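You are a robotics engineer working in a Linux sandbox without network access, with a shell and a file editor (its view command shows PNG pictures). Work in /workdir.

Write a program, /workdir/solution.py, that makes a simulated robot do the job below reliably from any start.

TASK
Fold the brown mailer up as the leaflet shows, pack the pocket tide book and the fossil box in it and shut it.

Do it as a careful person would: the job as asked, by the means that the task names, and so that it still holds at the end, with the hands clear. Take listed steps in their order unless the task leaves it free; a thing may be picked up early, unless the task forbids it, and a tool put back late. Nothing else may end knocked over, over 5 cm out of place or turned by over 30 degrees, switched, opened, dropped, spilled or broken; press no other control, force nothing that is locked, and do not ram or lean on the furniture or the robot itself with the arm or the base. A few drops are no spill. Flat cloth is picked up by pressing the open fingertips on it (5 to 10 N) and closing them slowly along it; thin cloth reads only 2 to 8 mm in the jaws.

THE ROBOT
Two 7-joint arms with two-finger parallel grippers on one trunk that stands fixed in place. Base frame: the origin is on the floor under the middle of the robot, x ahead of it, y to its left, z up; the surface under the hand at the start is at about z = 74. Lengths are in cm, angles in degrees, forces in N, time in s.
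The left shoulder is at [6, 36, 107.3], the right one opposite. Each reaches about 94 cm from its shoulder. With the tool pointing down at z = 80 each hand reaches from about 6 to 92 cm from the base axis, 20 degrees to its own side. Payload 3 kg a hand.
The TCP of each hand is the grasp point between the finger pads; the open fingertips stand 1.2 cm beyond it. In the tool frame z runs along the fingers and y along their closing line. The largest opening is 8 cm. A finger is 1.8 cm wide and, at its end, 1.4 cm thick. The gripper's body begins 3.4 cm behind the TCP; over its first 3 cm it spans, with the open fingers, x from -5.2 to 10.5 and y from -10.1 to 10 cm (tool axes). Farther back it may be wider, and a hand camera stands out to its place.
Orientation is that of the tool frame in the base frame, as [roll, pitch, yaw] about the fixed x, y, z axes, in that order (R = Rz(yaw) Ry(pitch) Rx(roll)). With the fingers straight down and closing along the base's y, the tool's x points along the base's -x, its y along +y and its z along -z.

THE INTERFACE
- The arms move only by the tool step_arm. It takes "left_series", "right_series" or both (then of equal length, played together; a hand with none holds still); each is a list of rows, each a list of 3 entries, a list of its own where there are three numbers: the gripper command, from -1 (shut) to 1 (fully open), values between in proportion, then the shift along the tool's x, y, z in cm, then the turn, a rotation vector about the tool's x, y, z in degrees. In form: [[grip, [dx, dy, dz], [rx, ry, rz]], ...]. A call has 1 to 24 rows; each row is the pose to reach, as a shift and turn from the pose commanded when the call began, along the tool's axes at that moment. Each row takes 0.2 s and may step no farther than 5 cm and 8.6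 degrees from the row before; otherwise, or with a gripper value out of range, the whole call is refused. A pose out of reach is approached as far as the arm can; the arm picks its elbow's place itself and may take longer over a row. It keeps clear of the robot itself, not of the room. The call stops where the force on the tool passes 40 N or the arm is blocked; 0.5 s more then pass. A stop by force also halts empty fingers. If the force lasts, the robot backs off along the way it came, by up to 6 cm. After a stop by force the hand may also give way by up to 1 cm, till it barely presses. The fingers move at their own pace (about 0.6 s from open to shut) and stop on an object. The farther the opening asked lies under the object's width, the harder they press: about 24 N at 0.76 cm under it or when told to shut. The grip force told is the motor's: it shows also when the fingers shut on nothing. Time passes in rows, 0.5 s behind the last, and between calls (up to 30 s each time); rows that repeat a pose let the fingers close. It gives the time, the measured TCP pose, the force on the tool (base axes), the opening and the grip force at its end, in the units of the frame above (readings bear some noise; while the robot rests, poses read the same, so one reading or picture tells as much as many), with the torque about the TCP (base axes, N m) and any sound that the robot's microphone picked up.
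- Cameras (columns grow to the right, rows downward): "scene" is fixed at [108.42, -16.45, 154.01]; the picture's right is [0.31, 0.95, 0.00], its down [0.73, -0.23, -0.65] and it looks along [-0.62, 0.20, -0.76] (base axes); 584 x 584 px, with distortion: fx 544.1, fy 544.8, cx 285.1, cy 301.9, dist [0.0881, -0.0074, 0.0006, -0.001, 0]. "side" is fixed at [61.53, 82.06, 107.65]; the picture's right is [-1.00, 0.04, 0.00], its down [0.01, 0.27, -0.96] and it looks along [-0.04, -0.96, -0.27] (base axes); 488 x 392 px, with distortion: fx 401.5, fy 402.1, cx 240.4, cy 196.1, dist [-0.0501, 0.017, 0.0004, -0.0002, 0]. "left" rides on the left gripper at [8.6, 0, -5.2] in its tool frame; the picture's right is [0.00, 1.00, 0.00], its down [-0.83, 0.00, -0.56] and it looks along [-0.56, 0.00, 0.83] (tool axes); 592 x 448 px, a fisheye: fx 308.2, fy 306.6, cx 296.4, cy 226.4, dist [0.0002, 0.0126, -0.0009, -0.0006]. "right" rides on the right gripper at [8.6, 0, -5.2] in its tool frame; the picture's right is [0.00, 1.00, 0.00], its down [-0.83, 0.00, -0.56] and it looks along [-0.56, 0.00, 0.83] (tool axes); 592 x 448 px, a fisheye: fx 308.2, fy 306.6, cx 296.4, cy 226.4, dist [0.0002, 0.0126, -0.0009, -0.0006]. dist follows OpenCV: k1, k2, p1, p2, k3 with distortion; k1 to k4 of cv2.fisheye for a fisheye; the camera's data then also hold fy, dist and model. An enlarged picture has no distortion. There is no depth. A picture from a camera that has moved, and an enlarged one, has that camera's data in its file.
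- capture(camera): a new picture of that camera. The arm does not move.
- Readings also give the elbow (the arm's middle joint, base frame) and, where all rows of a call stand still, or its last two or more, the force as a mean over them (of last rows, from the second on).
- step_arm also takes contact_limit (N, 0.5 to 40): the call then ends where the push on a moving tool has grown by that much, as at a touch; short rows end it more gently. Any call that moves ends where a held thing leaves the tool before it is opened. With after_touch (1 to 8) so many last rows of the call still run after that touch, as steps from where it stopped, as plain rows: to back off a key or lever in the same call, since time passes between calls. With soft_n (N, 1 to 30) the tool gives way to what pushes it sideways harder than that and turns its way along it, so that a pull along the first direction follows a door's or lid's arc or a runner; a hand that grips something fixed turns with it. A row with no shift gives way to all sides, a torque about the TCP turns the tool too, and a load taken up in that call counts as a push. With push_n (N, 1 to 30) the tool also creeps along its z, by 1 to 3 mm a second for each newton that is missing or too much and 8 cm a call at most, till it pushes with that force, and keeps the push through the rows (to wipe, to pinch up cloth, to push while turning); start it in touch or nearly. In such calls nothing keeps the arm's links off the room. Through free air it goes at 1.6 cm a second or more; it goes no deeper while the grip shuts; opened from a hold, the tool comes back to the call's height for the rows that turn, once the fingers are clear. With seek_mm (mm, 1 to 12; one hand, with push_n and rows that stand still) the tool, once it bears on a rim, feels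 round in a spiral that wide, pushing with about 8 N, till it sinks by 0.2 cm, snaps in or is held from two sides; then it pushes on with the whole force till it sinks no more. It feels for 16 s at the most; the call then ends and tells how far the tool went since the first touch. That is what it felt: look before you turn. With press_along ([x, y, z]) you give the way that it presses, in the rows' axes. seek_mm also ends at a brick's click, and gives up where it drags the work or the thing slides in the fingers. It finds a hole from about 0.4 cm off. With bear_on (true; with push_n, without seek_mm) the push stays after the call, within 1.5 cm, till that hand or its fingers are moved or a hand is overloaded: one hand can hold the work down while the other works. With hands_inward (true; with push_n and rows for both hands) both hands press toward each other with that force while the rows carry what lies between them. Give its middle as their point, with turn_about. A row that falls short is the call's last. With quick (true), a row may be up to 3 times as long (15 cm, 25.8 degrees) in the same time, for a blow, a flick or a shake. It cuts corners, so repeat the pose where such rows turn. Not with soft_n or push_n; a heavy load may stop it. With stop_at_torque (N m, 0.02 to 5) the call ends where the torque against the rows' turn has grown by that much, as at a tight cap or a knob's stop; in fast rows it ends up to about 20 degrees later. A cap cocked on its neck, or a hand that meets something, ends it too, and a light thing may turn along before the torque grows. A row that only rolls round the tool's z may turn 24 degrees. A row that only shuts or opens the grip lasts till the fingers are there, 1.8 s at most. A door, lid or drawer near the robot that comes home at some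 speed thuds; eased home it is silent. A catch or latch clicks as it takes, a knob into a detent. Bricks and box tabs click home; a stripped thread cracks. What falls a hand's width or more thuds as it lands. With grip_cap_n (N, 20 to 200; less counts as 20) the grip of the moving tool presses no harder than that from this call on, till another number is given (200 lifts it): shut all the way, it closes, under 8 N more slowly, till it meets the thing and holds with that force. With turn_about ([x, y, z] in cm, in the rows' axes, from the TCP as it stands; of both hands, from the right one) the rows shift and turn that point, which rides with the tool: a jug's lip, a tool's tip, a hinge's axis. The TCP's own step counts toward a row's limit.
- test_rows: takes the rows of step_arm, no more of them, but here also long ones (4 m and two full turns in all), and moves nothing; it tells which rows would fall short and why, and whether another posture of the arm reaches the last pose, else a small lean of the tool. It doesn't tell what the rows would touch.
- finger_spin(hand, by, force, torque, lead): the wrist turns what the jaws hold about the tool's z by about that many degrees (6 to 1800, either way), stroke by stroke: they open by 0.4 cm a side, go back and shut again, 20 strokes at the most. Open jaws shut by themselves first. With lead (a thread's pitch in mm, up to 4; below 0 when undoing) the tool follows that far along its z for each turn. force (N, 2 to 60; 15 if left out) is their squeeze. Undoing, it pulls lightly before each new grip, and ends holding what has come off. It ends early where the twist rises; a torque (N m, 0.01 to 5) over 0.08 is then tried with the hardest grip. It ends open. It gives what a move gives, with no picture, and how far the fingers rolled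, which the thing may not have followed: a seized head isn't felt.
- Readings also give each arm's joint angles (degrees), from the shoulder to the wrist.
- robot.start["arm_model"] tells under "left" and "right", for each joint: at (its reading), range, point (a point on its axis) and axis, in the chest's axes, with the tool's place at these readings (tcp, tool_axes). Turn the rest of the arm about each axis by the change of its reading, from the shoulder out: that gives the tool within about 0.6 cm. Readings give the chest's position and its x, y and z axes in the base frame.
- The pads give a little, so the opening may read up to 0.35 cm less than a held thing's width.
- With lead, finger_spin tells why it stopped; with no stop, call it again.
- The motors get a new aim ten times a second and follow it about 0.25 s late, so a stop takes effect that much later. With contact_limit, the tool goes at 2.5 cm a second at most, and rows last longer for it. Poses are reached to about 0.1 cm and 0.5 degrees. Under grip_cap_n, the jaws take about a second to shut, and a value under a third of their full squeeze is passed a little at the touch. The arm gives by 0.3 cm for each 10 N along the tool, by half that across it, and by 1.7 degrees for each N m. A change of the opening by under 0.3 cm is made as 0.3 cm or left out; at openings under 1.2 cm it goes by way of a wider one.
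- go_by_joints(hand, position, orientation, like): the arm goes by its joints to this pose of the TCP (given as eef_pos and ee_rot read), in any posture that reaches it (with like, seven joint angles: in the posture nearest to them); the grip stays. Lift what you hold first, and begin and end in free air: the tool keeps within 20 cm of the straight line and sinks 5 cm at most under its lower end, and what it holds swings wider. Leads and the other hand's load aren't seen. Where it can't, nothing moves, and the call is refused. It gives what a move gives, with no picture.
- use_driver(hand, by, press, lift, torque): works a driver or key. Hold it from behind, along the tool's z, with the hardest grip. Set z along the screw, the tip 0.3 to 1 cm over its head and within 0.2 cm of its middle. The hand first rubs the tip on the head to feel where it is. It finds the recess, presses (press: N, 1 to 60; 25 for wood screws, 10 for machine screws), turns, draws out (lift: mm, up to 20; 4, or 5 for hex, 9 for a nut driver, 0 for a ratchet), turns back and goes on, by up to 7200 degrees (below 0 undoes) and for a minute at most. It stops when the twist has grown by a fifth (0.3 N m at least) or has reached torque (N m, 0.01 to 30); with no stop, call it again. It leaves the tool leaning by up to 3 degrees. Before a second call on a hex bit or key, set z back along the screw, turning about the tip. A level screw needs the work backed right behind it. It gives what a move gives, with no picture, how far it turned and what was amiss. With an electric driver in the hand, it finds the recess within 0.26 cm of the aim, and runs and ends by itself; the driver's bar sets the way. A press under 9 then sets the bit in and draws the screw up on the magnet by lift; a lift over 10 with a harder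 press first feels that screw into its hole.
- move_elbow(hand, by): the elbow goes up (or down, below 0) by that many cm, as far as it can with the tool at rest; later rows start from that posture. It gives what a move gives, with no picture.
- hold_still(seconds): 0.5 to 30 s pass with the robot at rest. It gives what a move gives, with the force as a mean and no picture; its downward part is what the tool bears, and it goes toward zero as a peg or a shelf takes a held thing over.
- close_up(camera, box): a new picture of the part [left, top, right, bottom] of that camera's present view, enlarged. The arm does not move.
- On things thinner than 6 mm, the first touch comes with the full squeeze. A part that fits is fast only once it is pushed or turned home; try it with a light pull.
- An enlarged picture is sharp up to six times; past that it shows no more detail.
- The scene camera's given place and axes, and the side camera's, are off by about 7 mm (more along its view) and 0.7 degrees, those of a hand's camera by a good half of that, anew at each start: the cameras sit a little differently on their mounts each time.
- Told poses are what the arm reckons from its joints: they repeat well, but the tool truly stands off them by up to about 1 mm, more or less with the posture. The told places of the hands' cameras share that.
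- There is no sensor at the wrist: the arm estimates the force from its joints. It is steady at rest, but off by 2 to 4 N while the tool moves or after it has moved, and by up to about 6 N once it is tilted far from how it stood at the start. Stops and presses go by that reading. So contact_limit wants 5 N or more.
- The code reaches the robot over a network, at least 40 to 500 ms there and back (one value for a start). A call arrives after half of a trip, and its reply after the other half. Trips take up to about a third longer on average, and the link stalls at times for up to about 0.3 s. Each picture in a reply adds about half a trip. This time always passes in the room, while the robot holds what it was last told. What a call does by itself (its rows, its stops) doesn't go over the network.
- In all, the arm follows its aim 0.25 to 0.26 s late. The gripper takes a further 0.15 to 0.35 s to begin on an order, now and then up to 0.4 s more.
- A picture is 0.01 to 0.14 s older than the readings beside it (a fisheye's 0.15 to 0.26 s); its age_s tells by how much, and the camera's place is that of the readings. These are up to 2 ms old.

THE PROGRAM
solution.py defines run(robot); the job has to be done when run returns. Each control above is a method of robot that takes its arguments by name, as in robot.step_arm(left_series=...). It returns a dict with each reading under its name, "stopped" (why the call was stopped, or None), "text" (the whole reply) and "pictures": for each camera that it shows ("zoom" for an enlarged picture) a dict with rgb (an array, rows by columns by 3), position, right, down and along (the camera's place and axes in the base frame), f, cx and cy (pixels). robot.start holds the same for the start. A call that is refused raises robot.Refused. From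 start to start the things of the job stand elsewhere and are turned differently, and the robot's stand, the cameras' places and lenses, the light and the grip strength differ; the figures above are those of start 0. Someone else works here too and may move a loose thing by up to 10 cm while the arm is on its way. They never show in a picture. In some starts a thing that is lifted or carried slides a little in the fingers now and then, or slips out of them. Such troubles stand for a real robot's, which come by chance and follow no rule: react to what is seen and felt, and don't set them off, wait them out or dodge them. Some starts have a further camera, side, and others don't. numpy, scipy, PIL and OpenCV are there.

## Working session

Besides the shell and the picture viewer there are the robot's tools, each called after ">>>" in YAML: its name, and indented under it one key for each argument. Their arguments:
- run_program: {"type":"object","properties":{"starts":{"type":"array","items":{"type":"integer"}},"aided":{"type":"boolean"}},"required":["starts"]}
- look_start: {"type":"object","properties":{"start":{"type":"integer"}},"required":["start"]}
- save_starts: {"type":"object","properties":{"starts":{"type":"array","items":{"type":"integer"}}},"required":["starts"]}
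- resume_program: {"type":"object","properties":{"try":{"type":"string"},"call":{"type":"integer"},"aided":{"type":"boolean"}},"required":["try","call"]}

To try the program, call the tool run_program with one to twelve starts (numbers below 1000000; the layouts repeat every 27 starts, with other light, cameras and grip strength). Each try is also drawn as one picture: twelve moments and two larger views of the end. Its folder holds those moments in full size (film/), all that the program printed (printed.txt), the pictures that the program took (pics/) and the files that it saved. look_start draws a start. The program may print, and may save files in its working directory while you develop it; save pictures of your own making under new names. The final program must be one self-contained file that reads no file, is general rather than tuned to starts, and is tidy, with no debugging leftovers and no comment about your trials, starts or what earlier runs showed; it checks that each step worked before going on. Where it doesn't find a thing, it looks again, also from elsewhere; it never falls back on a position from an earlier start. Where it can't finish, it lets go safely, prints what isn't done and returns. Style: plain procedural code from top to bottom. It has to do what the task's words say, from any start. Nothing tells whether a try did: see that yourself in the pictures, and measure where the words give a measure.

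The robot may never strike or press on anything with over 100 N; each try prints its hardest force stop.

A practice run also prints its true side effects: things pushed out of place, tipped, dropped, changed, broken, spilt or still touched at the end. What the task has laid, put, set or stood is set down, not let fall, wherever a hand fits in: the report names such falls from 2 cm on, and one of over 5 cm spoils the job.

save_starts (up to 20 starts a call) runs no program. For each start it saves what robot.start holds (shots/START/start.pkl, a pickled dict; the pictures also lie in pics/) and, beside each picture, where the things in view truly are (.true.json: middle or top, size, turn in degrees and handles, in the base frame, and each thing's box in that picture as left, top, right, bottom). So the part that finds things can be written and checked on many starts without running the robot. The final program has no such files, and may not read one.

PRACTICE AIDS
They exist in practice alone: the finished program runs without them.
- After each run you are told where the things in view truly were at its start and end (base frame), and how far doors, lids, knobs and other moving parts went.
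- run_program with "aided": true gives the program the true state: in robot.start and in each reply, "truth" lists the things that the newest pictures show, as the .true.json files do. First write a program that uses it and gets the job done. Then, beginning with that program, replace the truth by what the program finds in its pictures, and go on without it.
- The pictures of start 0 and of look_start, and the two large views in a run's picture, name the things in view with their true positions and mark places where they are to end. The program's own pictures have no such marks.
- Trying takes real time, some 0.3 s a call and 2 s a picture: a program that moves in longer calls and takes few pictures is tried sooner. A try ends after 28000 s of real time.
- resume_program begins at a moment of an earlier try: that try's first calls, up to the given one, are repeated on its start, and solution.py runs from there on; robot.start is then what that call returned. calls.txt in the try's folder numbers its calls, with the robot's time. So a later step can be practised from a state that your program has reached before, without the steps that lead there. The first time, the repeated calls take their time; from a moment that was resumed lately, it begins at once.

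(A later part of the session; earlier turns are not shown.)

View /workdir/tmp/a.png

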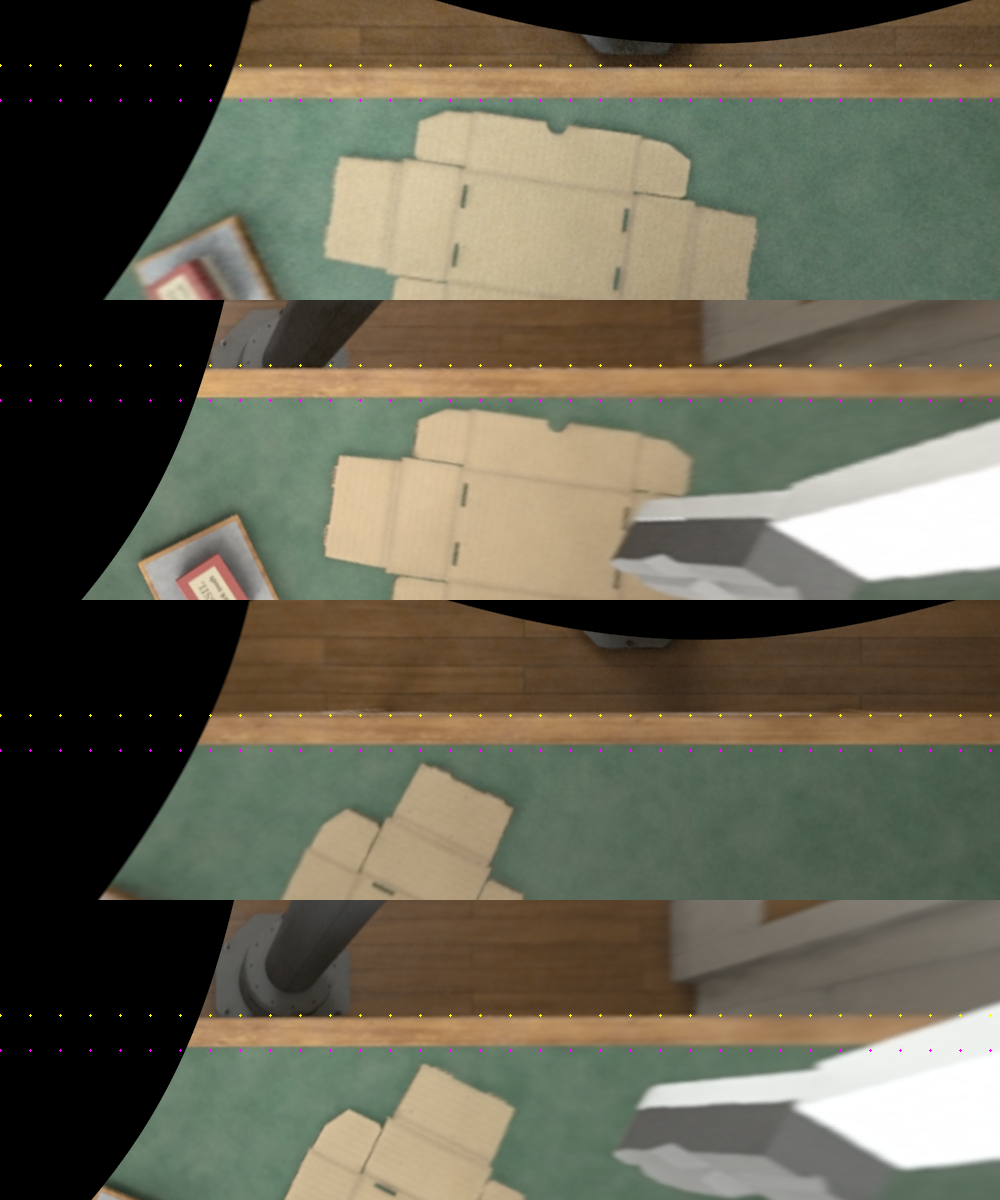

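```bash
cd /workdir; cat rep/sim.py; cat rep/arms.py
```

```text
"""Rough local stand-in: floating hands + hinged blank, same call interface."""
import numpy as np, mujoco, copy
from scipy.spatial.transform import Rotation as Rot, Slerp
from PIL import Image
import arms
T=0.13
def mesh(name,pts): return f'<mesh name="{name}" vertex="{" ".join(f"{x/100:.5f}" for p in pts for x in p)}"/>'
def slab(poly): return [(x,y,z) for x,y in poly for z in (-T,T)]
def rect(a,b,c,d): return [(a,c),(b,c),(b,d),(a,d)]
PAN={} # name: parent, hinge point, axis, polys
PAN['floor']=(None,(0,0),None,[rect(-7.75,7.75,-5.55,5.55)]+[rect(s*7.75,s*8.67,a,b) for s in(-1,1) for a,b in((-5.55,-4.05),(-1.75,1.75),(4.05,5.55))]+[rect(s*8.35,s*8.67,-5.55,5.55) for s in (-1,1)])
PAN['front wall']=('floor',(0,-5.65),(-1,0,0),[rect(-8.4,-1.05,-11.35,-5.65),rect(1.05,8.4,-11.35,-5.65),rect(-1.05,1.05,-10.3,-5.65)])
PAN['back wall']=('floor',(0,5.65),(1,0,0),[rect(-8.4,8.4,5.65,11.5)])
PAN['lid']=('back wall',(0,11.5),(1,0,0),[rect(-7.6,7.6,11.5,22.35)])
PAN['tuck flap']=('lid',(0,22.35),(1,0,0),[[(s*x,y) for s in(-1,1) for x,y in((7.1,22.35),(7.1,25.35),(6.82,26.4),(6.05,27.17),(5,27.45))]])
for n,s in(('left',-1),('right',1)):
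    ax=(0,-s,0)
    PAN[n+' outer wall']=('floor',(s*8.8,0),ax,[rect(s*8.8,s*14.65,-5.72,5.72)])
    PAN[n+' wall top']=(n+' outer wall',(s*14.65,0),ax,[rect(s*14.65,s*15.35,-5.3,5.3)])
    PAN[n+' inner wall']=(n+' wall top',(s*15.35,0),ax,[[(s*15.35,-5.3),(s*21,-5),(s*21,5),(s*15.35,5.3)]]+[rect(s*20,s*21.22,t*2.1,t*3.7) for t in(-1,1)])
    for m,t in(('front',-1),('back',1)):
        PAN[f'{n} {m} ear']=(m+' wall',(s*8.4,0),ax,[[(s*x,t*y) for x,y in((8.4,5.85),(13.5,5.85),(13.5,9.6),(11.1,11),(8.4,11))]])
    PAN[n+' lid wing']=('lid',(s*7.55,0),ax,[[(s*x,y) for x,y in[(7.55,11.7),(8.3,11.75),(9.2,12.2),(10.1,12.9),(10.9,13.7),(11.7,14.8),(12.58,16.2),(12.58,19.8),(7.6,21.55)]]])
LEN={'front wall':16.8,'back wall':16.8,'lid':15.2,'tuck flap':14.2,'outer wall':11.3,'wall top':10.6,'inner wall':10.6,'ear':5.15,'wing':9.85}
def length(n): return [v for k,v in LEN.items() if n.endswith(k)][0]
def build(x,y,yaw,mu_card=0.45,mu_side=0.6,lo=-5,items=()):
    A=[];  k=[0]
    def body(n):
        par,c,ax,polys=PAN[n]; pc=PAN[par][1] if par else None
        if par: s=f'<body name="{n}" pos="{(c[0]-pc[0])/100} {(c[1]-pc[1])/100} 0"><joint name="{n}" axis="{ax[0]} {ax[1]} {ax[2]}" range="{lo} {130 if n.endswith(("top","inner wall")) else 180}" damping="0.002" armature="2e-5" stiffness="1" frictionloss="{length(n)*0.002}" solreffriction="0.002 1" solimpfriction="0.9999 0.9999 0.001"/>'
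        else: s=f'<body name="floor" pos="{x/100} {y/100} {(74+T)/100}" euler="0 0 {yaw}"><freejoint name="floor"/>'
        for p in polys:
            k[0]+=1; A.append(mesh(f'm{k[0]}',slab([(a-c[0],b-c[1]) for a,b in p])))
            sh=0.85+0.15*((len(n)*7)%5)/4
            s+=f'<geom type="mesh" mesh="m{k[0]}" density="180" friction="{mu_card}" rgba="{.75*sh} {.55*sh} {.3*sh} 1"/>'
        return s+''.join(body(m) for m in PAN if PAN[m][0]==n)+'</body>'
    W=body('floor'); ACT=''; EQ=''
    for s,nm in((1,'p'),(-1,'n')):
        A.append(mesh('f'+nm,[(a*0.9,s*b,1.2) for a in(-1,1) for b in(0.02,1.4)]+[(a*1.05,s*b,z) for a in(-1,1) for b in(0.02,2.6) for z in(-2.1,-3.4)]))
    A.append(mesh('body',[(a*1.5,b*10.1,-3.4) for a in(-1,1) for b in(-1,1)]+[(a*3.1,b*10.2,z) for a in(-1,1) for b in(-1,1) for z in(-6,-10.3)]))
    for h in('left','right'):
        C='contype="2" conaffinity="1"' if h=='left' else 'contype="4" conaffinity="3"'
        W+=f'<body name="t_{h}" mocap="true"><site name="t_{h}"/></body><body name="{h}" gravcomp="1"><joint name="{h}" type="free"/><site name="{h}"/><inertial pos="0 0 0" mass="1.5" diaginertia=".01 .01 .01"/>'
        col='.85 .85 .9 1' if h=='left' else '.9 .85 .85 1'
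        W+=f'<geom name="{h}_body" type="mesh" mesh="body" {C} rgba="{col}" friction="0.4"/><geom name="{h}_block" type="box" pos="-.041 0 -.0655" size=".011 .018 .0195" {C} rgba="{col}" friction="0.4"/><geom name="{h}_cam" type="box" pos=".087 0 -.054" euler="0 -34 0" size=".0135 .0135 .0135" {C} rgba=".2 .2 .25 1" friction="0.4"/><geom name="{h}_arm_cam" type="box" pos=".058 0 -.075" euler="0 -35 0" size=".035 .008 .005" {C} rgba=".2 .2 .25 1" friction="0.4"/>'
        W+=f'<geom name="{h}_wrist" type="cylinder" pos="0 0 -.18" size=".05 .078" {C} rgba="{col}" friction="0.4"/>'
        for s,nm in((1,'p'),(-1,'n')):
            W+=f'<body name="{h}{nm}" gravcomp="1"><joint name="{h}{nm}" type="slide" axis="0 {s} 0" range="0 .04" armature="0.3" damping="60"/><inertial pos="0 0 0" mass=".05" diaginertia="1e-5 1e-5 1e-5"/><geom name="{h}_f{nm}" type="mesh" mesh="f{nm}" {C} friction="{mu_side}" rgba=".5 .6 .7 1"/><geom name="{h}_pad{nm}" type="box" pos="0 {s*.001} .003" size=".0088 .001 .009" {C} friction="1.0" rgba=".1 .1 .1 1"/><geom name="{h}_tip{nm}" type="box" pos="0 {s*.007} .0111" size=".008 .006 .001" {C} friction="0.7" rgba=".1 .1 .1 1"/></body>'
            ACT+=f'<position name="{h}{nm}" joint="{h}{nm}" kp="6300" forcerange="-24 24"/>'
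        W+='</body>'
        EQ+=f'<joint joint1="{h}p" joint2="{h}n" solref="0.003 1" solimp=".99 .999 .001"/>'
        for i in range(6):
            g=[0]*6; g[i]=1
            ACT+=f'<position site="{h}" refsite="t_{h}" gear="{" ".join(map(str,g))}" kp="{2800 if i<3 else 34}" kv="{120 if i<3 else 1.0}"/>'
    for nm,p,sz,yw in items:
        W+=f'<body name="{nm}" pos="{p[0]/100} {p[1]/100} {p[2]/100}" euler="0 0 {yw}"><freejoint/><geom type="box" size="{sz[0]/200} {sz[1]/200} {sz[2]/200}" mass="0.05" friction="0.5" rgba=".1 .5 .5 1"/></body>'
    return f'''<mujoco><option timestep="0.001" integrator="implicitfast" cone="elliptic" impratio="10"/>
    <default><geom solref="0.003 1" solimp="0.99 0.999 0.001"/><joint solreflimit="0.003 1"/></default><asset>{"".join(A)}</asset>
    <worldbody><geom name="desk" type="plane" pos="0 0 0.74" size="2 2 .1" friction="0.45" contype="1" conaffinity="7" rgba=".2 .4 .3 1"/>{W}</worldbody><equality>{EQ}</equality><actuator>{ACT}</actuator></mujoco>'''
DOWN=np.diag([-1.,1,-1])
class Refused(Exception): pass
class Robot:
    Refused=Refused
    def __init__(s,x=49.6,y=3.9,yaw=-98,ratio=0.52,My=1.2,**kw):
        s.m=mujoco.MjModel.from_xml_string(build(x,y,yaw,**kw)); s.d=mujoco.MjData(s.m); m,d=s.m,s.d
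        s.names=[n for n in PAN if n!='floor']; s.j=np.array([m.joint(n).id for n in s.names]); s.q=m.jnt_qposadr[s.j]
        s.My=np.array([length(n) for n in s.names])*My/100; s.ratio=ratio
        s.rest=np.zeros(len(s.j)); s.width=np.full(len(s.j),14.); s.latched=set()
        s.cmd={'left':(np.array([56.57,20.75,98.88]),DOWN),'right':(np.array([57.79,-16.18,103.24]),DOWN)}; s.g={'left':1.,'right':1.}; s.gap={'left':8.,'right':8.}
        for h in s.cmd: s.place(h,*s.cmd[h])
        s.arm={h:arms.Arm(h) for h in s.cmd}; s.bad={}; s.peak=0; s.crease(); mujoco.mj_forward(m,d); s.start=s.reply(None); s.start['truth']=s.truth(); s.frames=[]; s.film=0; s.tf=0
    def place(s,h,p,R):
        m,d=s.m,s.d; a=m.joint(h).qposadr[0]; d.qpos[a:a+3]=p/100; d.qpos[a+3:a+7]=np.roll(Rot.from_matrix(R).as_quat(),1); s.cmd[h]=(p,R); s.aim(h,p,Rot.from_matrix(R).as_quat())
        for n in'pn': d.qpos[m.joint(h+n).qposadr[0]]=s.gap[h]/200; d.ctrl[m.actuator(h+n).id]=s.gap[h]/200
    def aim(s,h,p,q):
        i=s.m.body('t_'+h).mocapid[0]; s.d.mocap_pos[i]=p/100; s.d.mocap_quat[i]=(q[3],q[0],q[1],q[2])
    def crease(s):
        th=np.degrees(s.d.qpos[s.q]); e=th-s.rest; over=np.abs(e)-s.width; k=over>0
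        s.rest[k]+=(np.sign(e)*over*s.ratio)[k]; s.width[k]+=(over*(1-s.ratio))[k]
        s.m.qpos_spring[s.q]=np.radians(s.rest); s.m.jnt_stiffness[s.j]=s.My*np.interp(s.width,[14,16,30],[1.1,1.15,0.9])/np.radians(s.width)
        for n in('left','right'):
            i=[s.names.index(n+x) for x in(' outer wall',' wall top',' inner wall')]
            A=np.radians(np.cumsum(th[i])); tab=(8.8+np.cos(A)@[5.85,.7,5.9],.13+np.sin(A)@[5.85,.7,5.9])
            if n not in s.latched and abs(tab[0]-8.05)<0.25 and tab[1]<0.25 and A[2]>4: s.latched.add(n); s.sound=n+' click'
            if n in s.latched: s.m.qpos_spring[s.q[i]]=np.pi/2; s.m.jnt_stiffness[s.j[i]]=5
    def preset(s,**a):
        for n,v in a.items():
            i=s.names.index(n.replace('_',' ')); s.d.qpos[s.q[i]]=np.radians(v); P=(v+6)/0.6-14; s.rest[i]=s.ratio*P; s.width[i]=14+P*(1-s.ratio)
        s.crease(); mujoco.mj_forward(s.m,s.d)
    def formed(s):
        s.preset(front_wall=89.5,back_wall=89.5,left_front_ear=90,left_back_ear=90,right_front_ear=90,right_back_ear=90,left_outer_wall=90,right_outer_wall=90,left_wall_top=90,right_wall_top=90,left_inner_wall=90,right_inner_wall=90)
        s.latched={'left','right'}; s.crease()
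    def pose(s,h):
        b=s.d.body(h); return b.xpos*100,b.xmat.reshape(3,3).copy()
    def force(s,h): return 28*(s.pose(h)[0]-s.d.body('t_'+h).xpos*100)
    def tick(s,n=10):
        for h in s.cmd:
            want=(s.g[h]+1)*4 if s.g[h]>-0.999 else -0.8
            s.gap[h]+=np.clip(want-s.gap[h],-0.013*n,0.013*n)
            for k in'pn': s.d.ctrl[s.m.actuator(h+k).id]=s.gap[h]/200
        mujoco.mj_step(s.m,s.d,n); s.crease()
        if s.film and s.d.time>=s.tf: s.tf=s.d.time+s.film; s.frames.append(s.d.qpos.copy())
    def watch(s):
        f=np.zeros(6)
        for i in range(s.d.ncon):
            c=s.d.contact[i]; a,b=[s.m.geom(g).name or s.m.body(s.m.geom_bodyid[g]).name for g in c.geom]
            if any(x.endswith(('_body','_block','_cam','_wrist')) for x in(a,b)) or (a.startswith('left_') and b.startswith('right_')):
                mujoco.mj_contactForce(s.m,s.d,i,f); s.bad[a+'~'+b]=max(s.bad.get(a+'~'+b,0),f[0])
    def near(s):
        m,d=s.m,s.d; nm=lambda g: m.geom(g).name or m.body(m.geom_bodyid[g]).name
        if not hasattr(s,'pairs'):
            H=[g for g in range(m.ngeom) if nm(g).endswith(('_body','_block','_cam','_wrist'))]; C=[g for g in range(m.ngeom) if m.geom_contype[g]==1]
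            s.pairs=np.array([(a,b) for a in H for b in C]+[(a,b) for a in H for b in H if nm(a)[0]=='l' and nm(b)[0]=='r'])
        P=s.pairs; k=(np.linalg.norm(d.geom_xpos[P[:,0]]-d.geom_xpos[P[:,1]],axis=1)<m.geom_rbound[P].sum(1)+0.01)|(P[:,1]==0)
        for a,b in P[k]:
            x=mujoco.mj_geomDistance(m,d,a,b,0.02,None)*100; key='near '+nm(a)+'~'+nm(b)
            if 0<x<0.6: s.bad[key]=min(s.bad.get(key,9),x)
    def step_arm(s,left_series=None,right_series=None,contact_limit=None,**kw):
        ser={h:v for h,v in(('left',left_series),('right',right_series)) if v}; n=len(next(iter(ser.values()))); assert n<=24
        tr={}; s.sound=None
        for h,v in ser.items():
            p,R=s.cmd[h]; P=np.array([p]+[p+R@np.array(r[1]) for r in v]); Q=Rot.from_matrix([R]+[R@Rot.from_rotvec(r[2],degrees=True).as_matrix() for r in v])
            if np.linalg.norm(np.diff(P,axis=0),axis=1).max()>5.001 or np.degrees((Q[:-1].inv()*Q[1:]).magnitude()).max()>8.61: raise Refused('row too long')
            t=np.clip(np.arange(1,n*20+51)/20,0,n); ts=np.convolve(np.r_[np.zeros(24),t],np.ones(25)/25,'valid').clip(0,n)
            tr[h]=(np.stack([np.interp(ts,np.arange(n+1),P[:,k]) for k in range(3)],1),Slerp(np.arange(n+1),Q)(ts).as_quat(),[r[0] for r in v])
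        clear=99; err={}
        for i in range(n):
            for h,(P,Q,g) in tr.items():
                k=i*20+31 if i<n-1 else -1; e=s.arm[h].ik(P[k],Rot.from_quat(Q[k]).as_matrix(),pull=0.03)
                if e[0]>0.2 or e[1]>1: s.bad['reach '+h]=max(e[0],e[1])
            clear=min(clear,arms.gapbetween(s.arm['left'],s.arm['right']))
        if clear<2: s.bad['arms']=clear
        stop=None; f0={h:s.force(h) for h in ser}
        for i in range(n*20+50):
            if not stop:
                for h,(P,Q,g) in tr.items():
                    s.aim(h,P[i],Q[i]); last=i
                    if i>=25: s.g[h]=g[min(n-1,(i-25)//20)]
            s.tick()
            if i%15==0: s.near()
            if i%5==0:
                s.watch(); F=max(np.linalg.norm(s.force(h)) for h in s.cmd); s.peak=max(s.peak,F)
                if F>60: stop='force'
                if contact_limit and max(np.linalg.norm(s.force(h)-f0[h]) for h in ser)>contact_limit+4: stop='contact'
                if stop and i>last+40: break
        for h,(P,Q,g) in tr.items(): s.cmd[h]=(P[last],Rot.from_quat(Q[last]).as_matrix())
        return s.reply(stop)
    def hold_still(s,seconds):
        for i in range(int(min(seconds,1)*100)): s.tick()
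        return s.reply(None)
    def reply(s,stop):
        r={'stopped':stop,'clock':round(s.d.time,2),'pictures':{}}; t=[stop] if stop else []
        if s.bad: t.append('HIT '+', '.join(f'{k} {v:.1f}' for k,v in s.bad.items())); s.bad={}
        if getattr(s,'sound',None): t.append(s.sound)
        r['text']='\n'.join(t) or 'clock'
        for h in s.cmd:
            p,R=s.pose(h); r[h+'_eef_pos']=p.round(2).tolist(); r[h+'_ee_rot']=Rot.from_matrix(R).as_euler('xyz',degrees=True).tolist(); r[h+'_wrist_force']=s.force(h).tolist()
            r[h+'_finger_gap']=round(sum(s.d.joint(h+k).qpos[0] for k in'pn')*100,2)
        return r
    def truth(s):
        b=s.d.body('floor'); R=b.xmat.reshape(3,3)
        return [dict(name='brown mailer',centre=(b.xpos*100).round(2).tolist(),yaw=round(np.degrees(np.arctan2(R[1,0],R[0,0])),1),tilt=round(np.degrees(np.arccos(min(1,R[2,2])))))]+[dict(name='brown mailer '+n,now=round(np.degrees(s.d.qpos[q]),1)) for n,q in zip(s.names,s.q)]
    def render(s,az=215,el=30,size=400,half=22,centre=(0,2,6),dist=90):
        m,d=s.m,s.d; b=d.body('floor'); R=b.xmat.reshape(3,3); M=Rot.from_euler('z',np.arctan2(R[1,0],R[0,0])).as_matrix(); c=b.xpos+M@np.array(centre)/100
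        e=M@np.array([np.cos(np.radians(az))*np.cos(np.radians(el)),np.sin(np.radians(az))*np.cos(np.radians(el)),np.sin(np.radians(el))])
        o=c+e*dist/100; rt=np.cross(-e,[0,0,1]); rt/=np.linalg.norm(rt); dn=np.cross(-e,rt); a=np.linspace(-1,1,size)*half/dist
        from scipy.spatial import ConvexHull
        if not hasattr(s,'hulls'):
            s.hulls={}
            for g in range(1,m.ngeom):
                z=m.geom_size[g]
                if m.geom_type[g]==7: k=m.geom_dataid[g]; v=m.mesh_vert[m.mesh_vertadr[k]:][:m.mesh_vertnum[k]].astype(float)
                elif m.geom_type[g]==6: v=np.array([[i,j,k] for i in(-1,1) for j in(-1,1) for k in(-1,1)])*z
                else: v=np.array([[z[0]*np.cos(t),z[0]*np.sin(t),k*z[1]] for t in np.arange(12)*np.pi/6 for k in(-1,1)])
                H=ConvexHull(v); s.hulls[g]=(v,H.simplices,H.equations[:,:3])
        f=dist/half*size/2; L=M@np.array([.35,-.5,.79]); Z=np.zeros((size,size)); im=np.zeros((size,size,3))+[.2,.36,.28]; bid=np.zeros((size,size),int)
        for g,(v,tri,N) in s.hulls.items():
            Rg=d.geom_xmat[g].reshape(3,3); P=v@Rg.T+d.geom_xpos[g]-o; w=1/(P@-e); X=P@rt*w*f+size/2; Y=P@dn*w*f+size/2; N=N@Rg.T
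            if w.min()<0: continue
            for t,n in zip(tri,N):
                if n@P[t[0]]>=0: continue
                x,y=X[t],Y[t]; x0,x1,y0,y1=max(0,int(x.min())),min(size,int(x.max())+2),max(0,int(y.min())),min(size,int(y.max())+2)
                det=(y[1]-y[2])*(x[0]-x[2])+(x[2]-x[1])*(y[0]-y[2])
                if x0>=x1 or y0>=y1 or abs(det)<1e-6: continue
                xx=np.arange(x0,x1)[None]-x[2]; yy=np.arange(y0,y1)[:,None]-y[2]
                l0=((y[1]-y[2])*xx+(x[2]-x[1])*yy)/det; l1=((y[2]-y[0])*xx+(x[0]-x[2])*yy)/det; l2=1-l0-l1
                zz=l0*w[t[0]]+l1*w[t[1]]+l2*w[t[2]]; k=(l0>=0)&(l1>=0)&(l2>=0)&(zz>Z[y0:y1,x0:x1])
                Z[y0:y1,x0:x1][k]=zz[k]; im[y0:y1,x0:x1][k]=m.geom_rgba[g,:3]*np.clip(.62+.38*n@L,.25,1); bid[y0:y1,x0:x1][k]=m.geom_bodyid[g]
        im[(bid!=np.roll(bid,1,0))|(bid!=np.roll(bid,1,1))]*=0.4
        return (im*255).astype(np.uint8)
    def capture(s,camera): 
        r=s.reply(None); r['truth']=s.truth(); r['pictures']={camera:{'rgb':s.render(**getattr(s,'view',{})) if getattr(s,'draw',1) else np.zeros((8,8,3),np.uint8)}}; return r
import numpy as np, pickle
from scipy.spatial.transform import Rotation as Rot
ST=pickle.load(open('/workdir/shots/0/start.pkl','rb')); AM=ST['arm_model']; CP=np.array(ST['chest position'])
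def rv(a,t):
    K=np.array([[0,-a[2],a[1]],[a[2],0,-a[0]],[-a[1],a[0],0]]); return np.eye(3)+np.sin(t)*K+(1-np.cos(t))*K@K
class Arm:
    def __init__(s,h):
        m=AM[h]; s.q0=np.radians(m['at']); s.P=np.array(m['point'])+CP; s.A=np.array(m['axis']); s.A/=np.linalg.norm(s.A,axis=1)[:,None]
        s.tcp=np.array(m['tcp'])+CP; s.R=Rot.from_matrix(np.array(m['tool_axes']).T).as_matrix(); s.lim=np.radians(m['range']); s.q=s.q0.copy()
    def fk(s,q):
        R=np.eye(3); t=np.zeros(3); F=[]
        for i in range(7):
            Q=rv(s.A[i],q[i]-s.q0[i]); t=t+R@(s.P[i]-Q@s.P[i]); R=R@Q; F.append((R,t))
        return F
    def ik(s,p,Rt,n=12,pull=0.0):
        q=s.q.copy()
        for k in range(n):
            F=s.fk(q); R,t=F[-1]; x=R@s.tcp+t; e=np.r_[(p-x)/100,0.3*Rot.from_matrix(Rt@(R@s.R).T).as_rotvec()]
            if k and np.abs(e).max()<2e-4: break
            J=np.array([np.r_[np.cross(R@s.A[i],x-R@s.P[i]-t)/100,0.3*R@s.A[i]] for i,(R,t) in enumerate(F)]).T
            Ji=J.T@np.linalg.inv(J@J.T+1e-4*np.eye(6)); d=Ji@e+(pull*(np.eye(7)-Ji@J)@(s.q0-q) if k==0 else 0)
            q=np.clip(q+d*min(1,0.3/np.abs(d).max().clip(1e-9)),s.lim[:,0],s.lim[:,1])
        s.q=q; return np.linalg.norm(e[:3])*100,np.degrees(np.linalg.norm(e[3:])/0.3)
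    def balls(s,q=None):
        F=s.fk(s.q if q is None else q); W=s.P[4]; a5,a6=s.A[4],s.A[5]; T=lambda *p: s.tcp+s.R@np.array(p,float)
        C=[('l4',3,s.P[3]-5*s.A[3],s.P[3]+5*s.A[3],6),('l5',4,W-21*a5,W-33*a5,5.5),('plate',4,W-5*a6-20*a5,W-9*a6,4),('l6',5,W-4*a6,W+1*a6,4.5),('l67',5,T(0,0,-15),T(0,0,-25),4.5),
           ('l7',6,T(0,0,-13),T(0,0,-14),4.4),('hand',6,T(0,-7.5,-7),T(0,7.5,-7),3.2),('block',6,T(-3,0,-8.5),T(-3,0,-11),2.4),('cam',6,T(4,0,-5.5),T(8.6,0,-5.5),2)]
        B=[];N=[]
        for n,i,a,b,r in C:
            for u in np.linspace(0,1,int(np.linalg.norm(b-a)/2)+2): B.append(np.r_[F[i][0]@(a+(b-a)*u)+F[i][1],r]); N.append(n)
        return np.array(B),np.array(N)
def clearance(L,R,skip=('hand','block','cam')):
    (A,a),(B,b)=L.balls(),R.balls(); D=np.linalg.norm(A[:,None,:3]-B[None,:,:3],axis=2)-A[:,None,3]-B[None,:,3]
    D[np.isin(a,skip)[:,None]&np.isin(b,skip)[None]]=99
    i,j=np.unravel_index(D.argmin(),D.shape); return D[i,j],a[i],b[j]

U=np.linspace(0,1,12)[:,None]
def blobs(a):
    F=a.fk(a.q); W=F[4][0]@a.P[4]+F[4][1]; a5=F[4][0]@a.A[4]; a6=F[4][0]@a.A[5]; J=F[6][0]@(a.tcp-20.5*a.R[:,2])+F[6][1]; Fl=F[6][0]@(a.tcp-9.7*a.R[:,2])+F[6][1]
    C=[(W-33*a5,W-0.5*a5+7.8*a6,3.9),(W-7*a6,J,3.85),(J,J,6.7),(Fl,Fl,3.5)]
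    return np.concatenate([p*(1-U)+q*U for p,q,r in C]),np.repeat([c[2] for c in C],12)
def gapbetween(L,R):
    (A,r),(B,_)=blobs(L),blobs(R); return (np.linalg.norm(A[:,None]-B[None],axis=2)-r[:,None]-r[None]).min()
```

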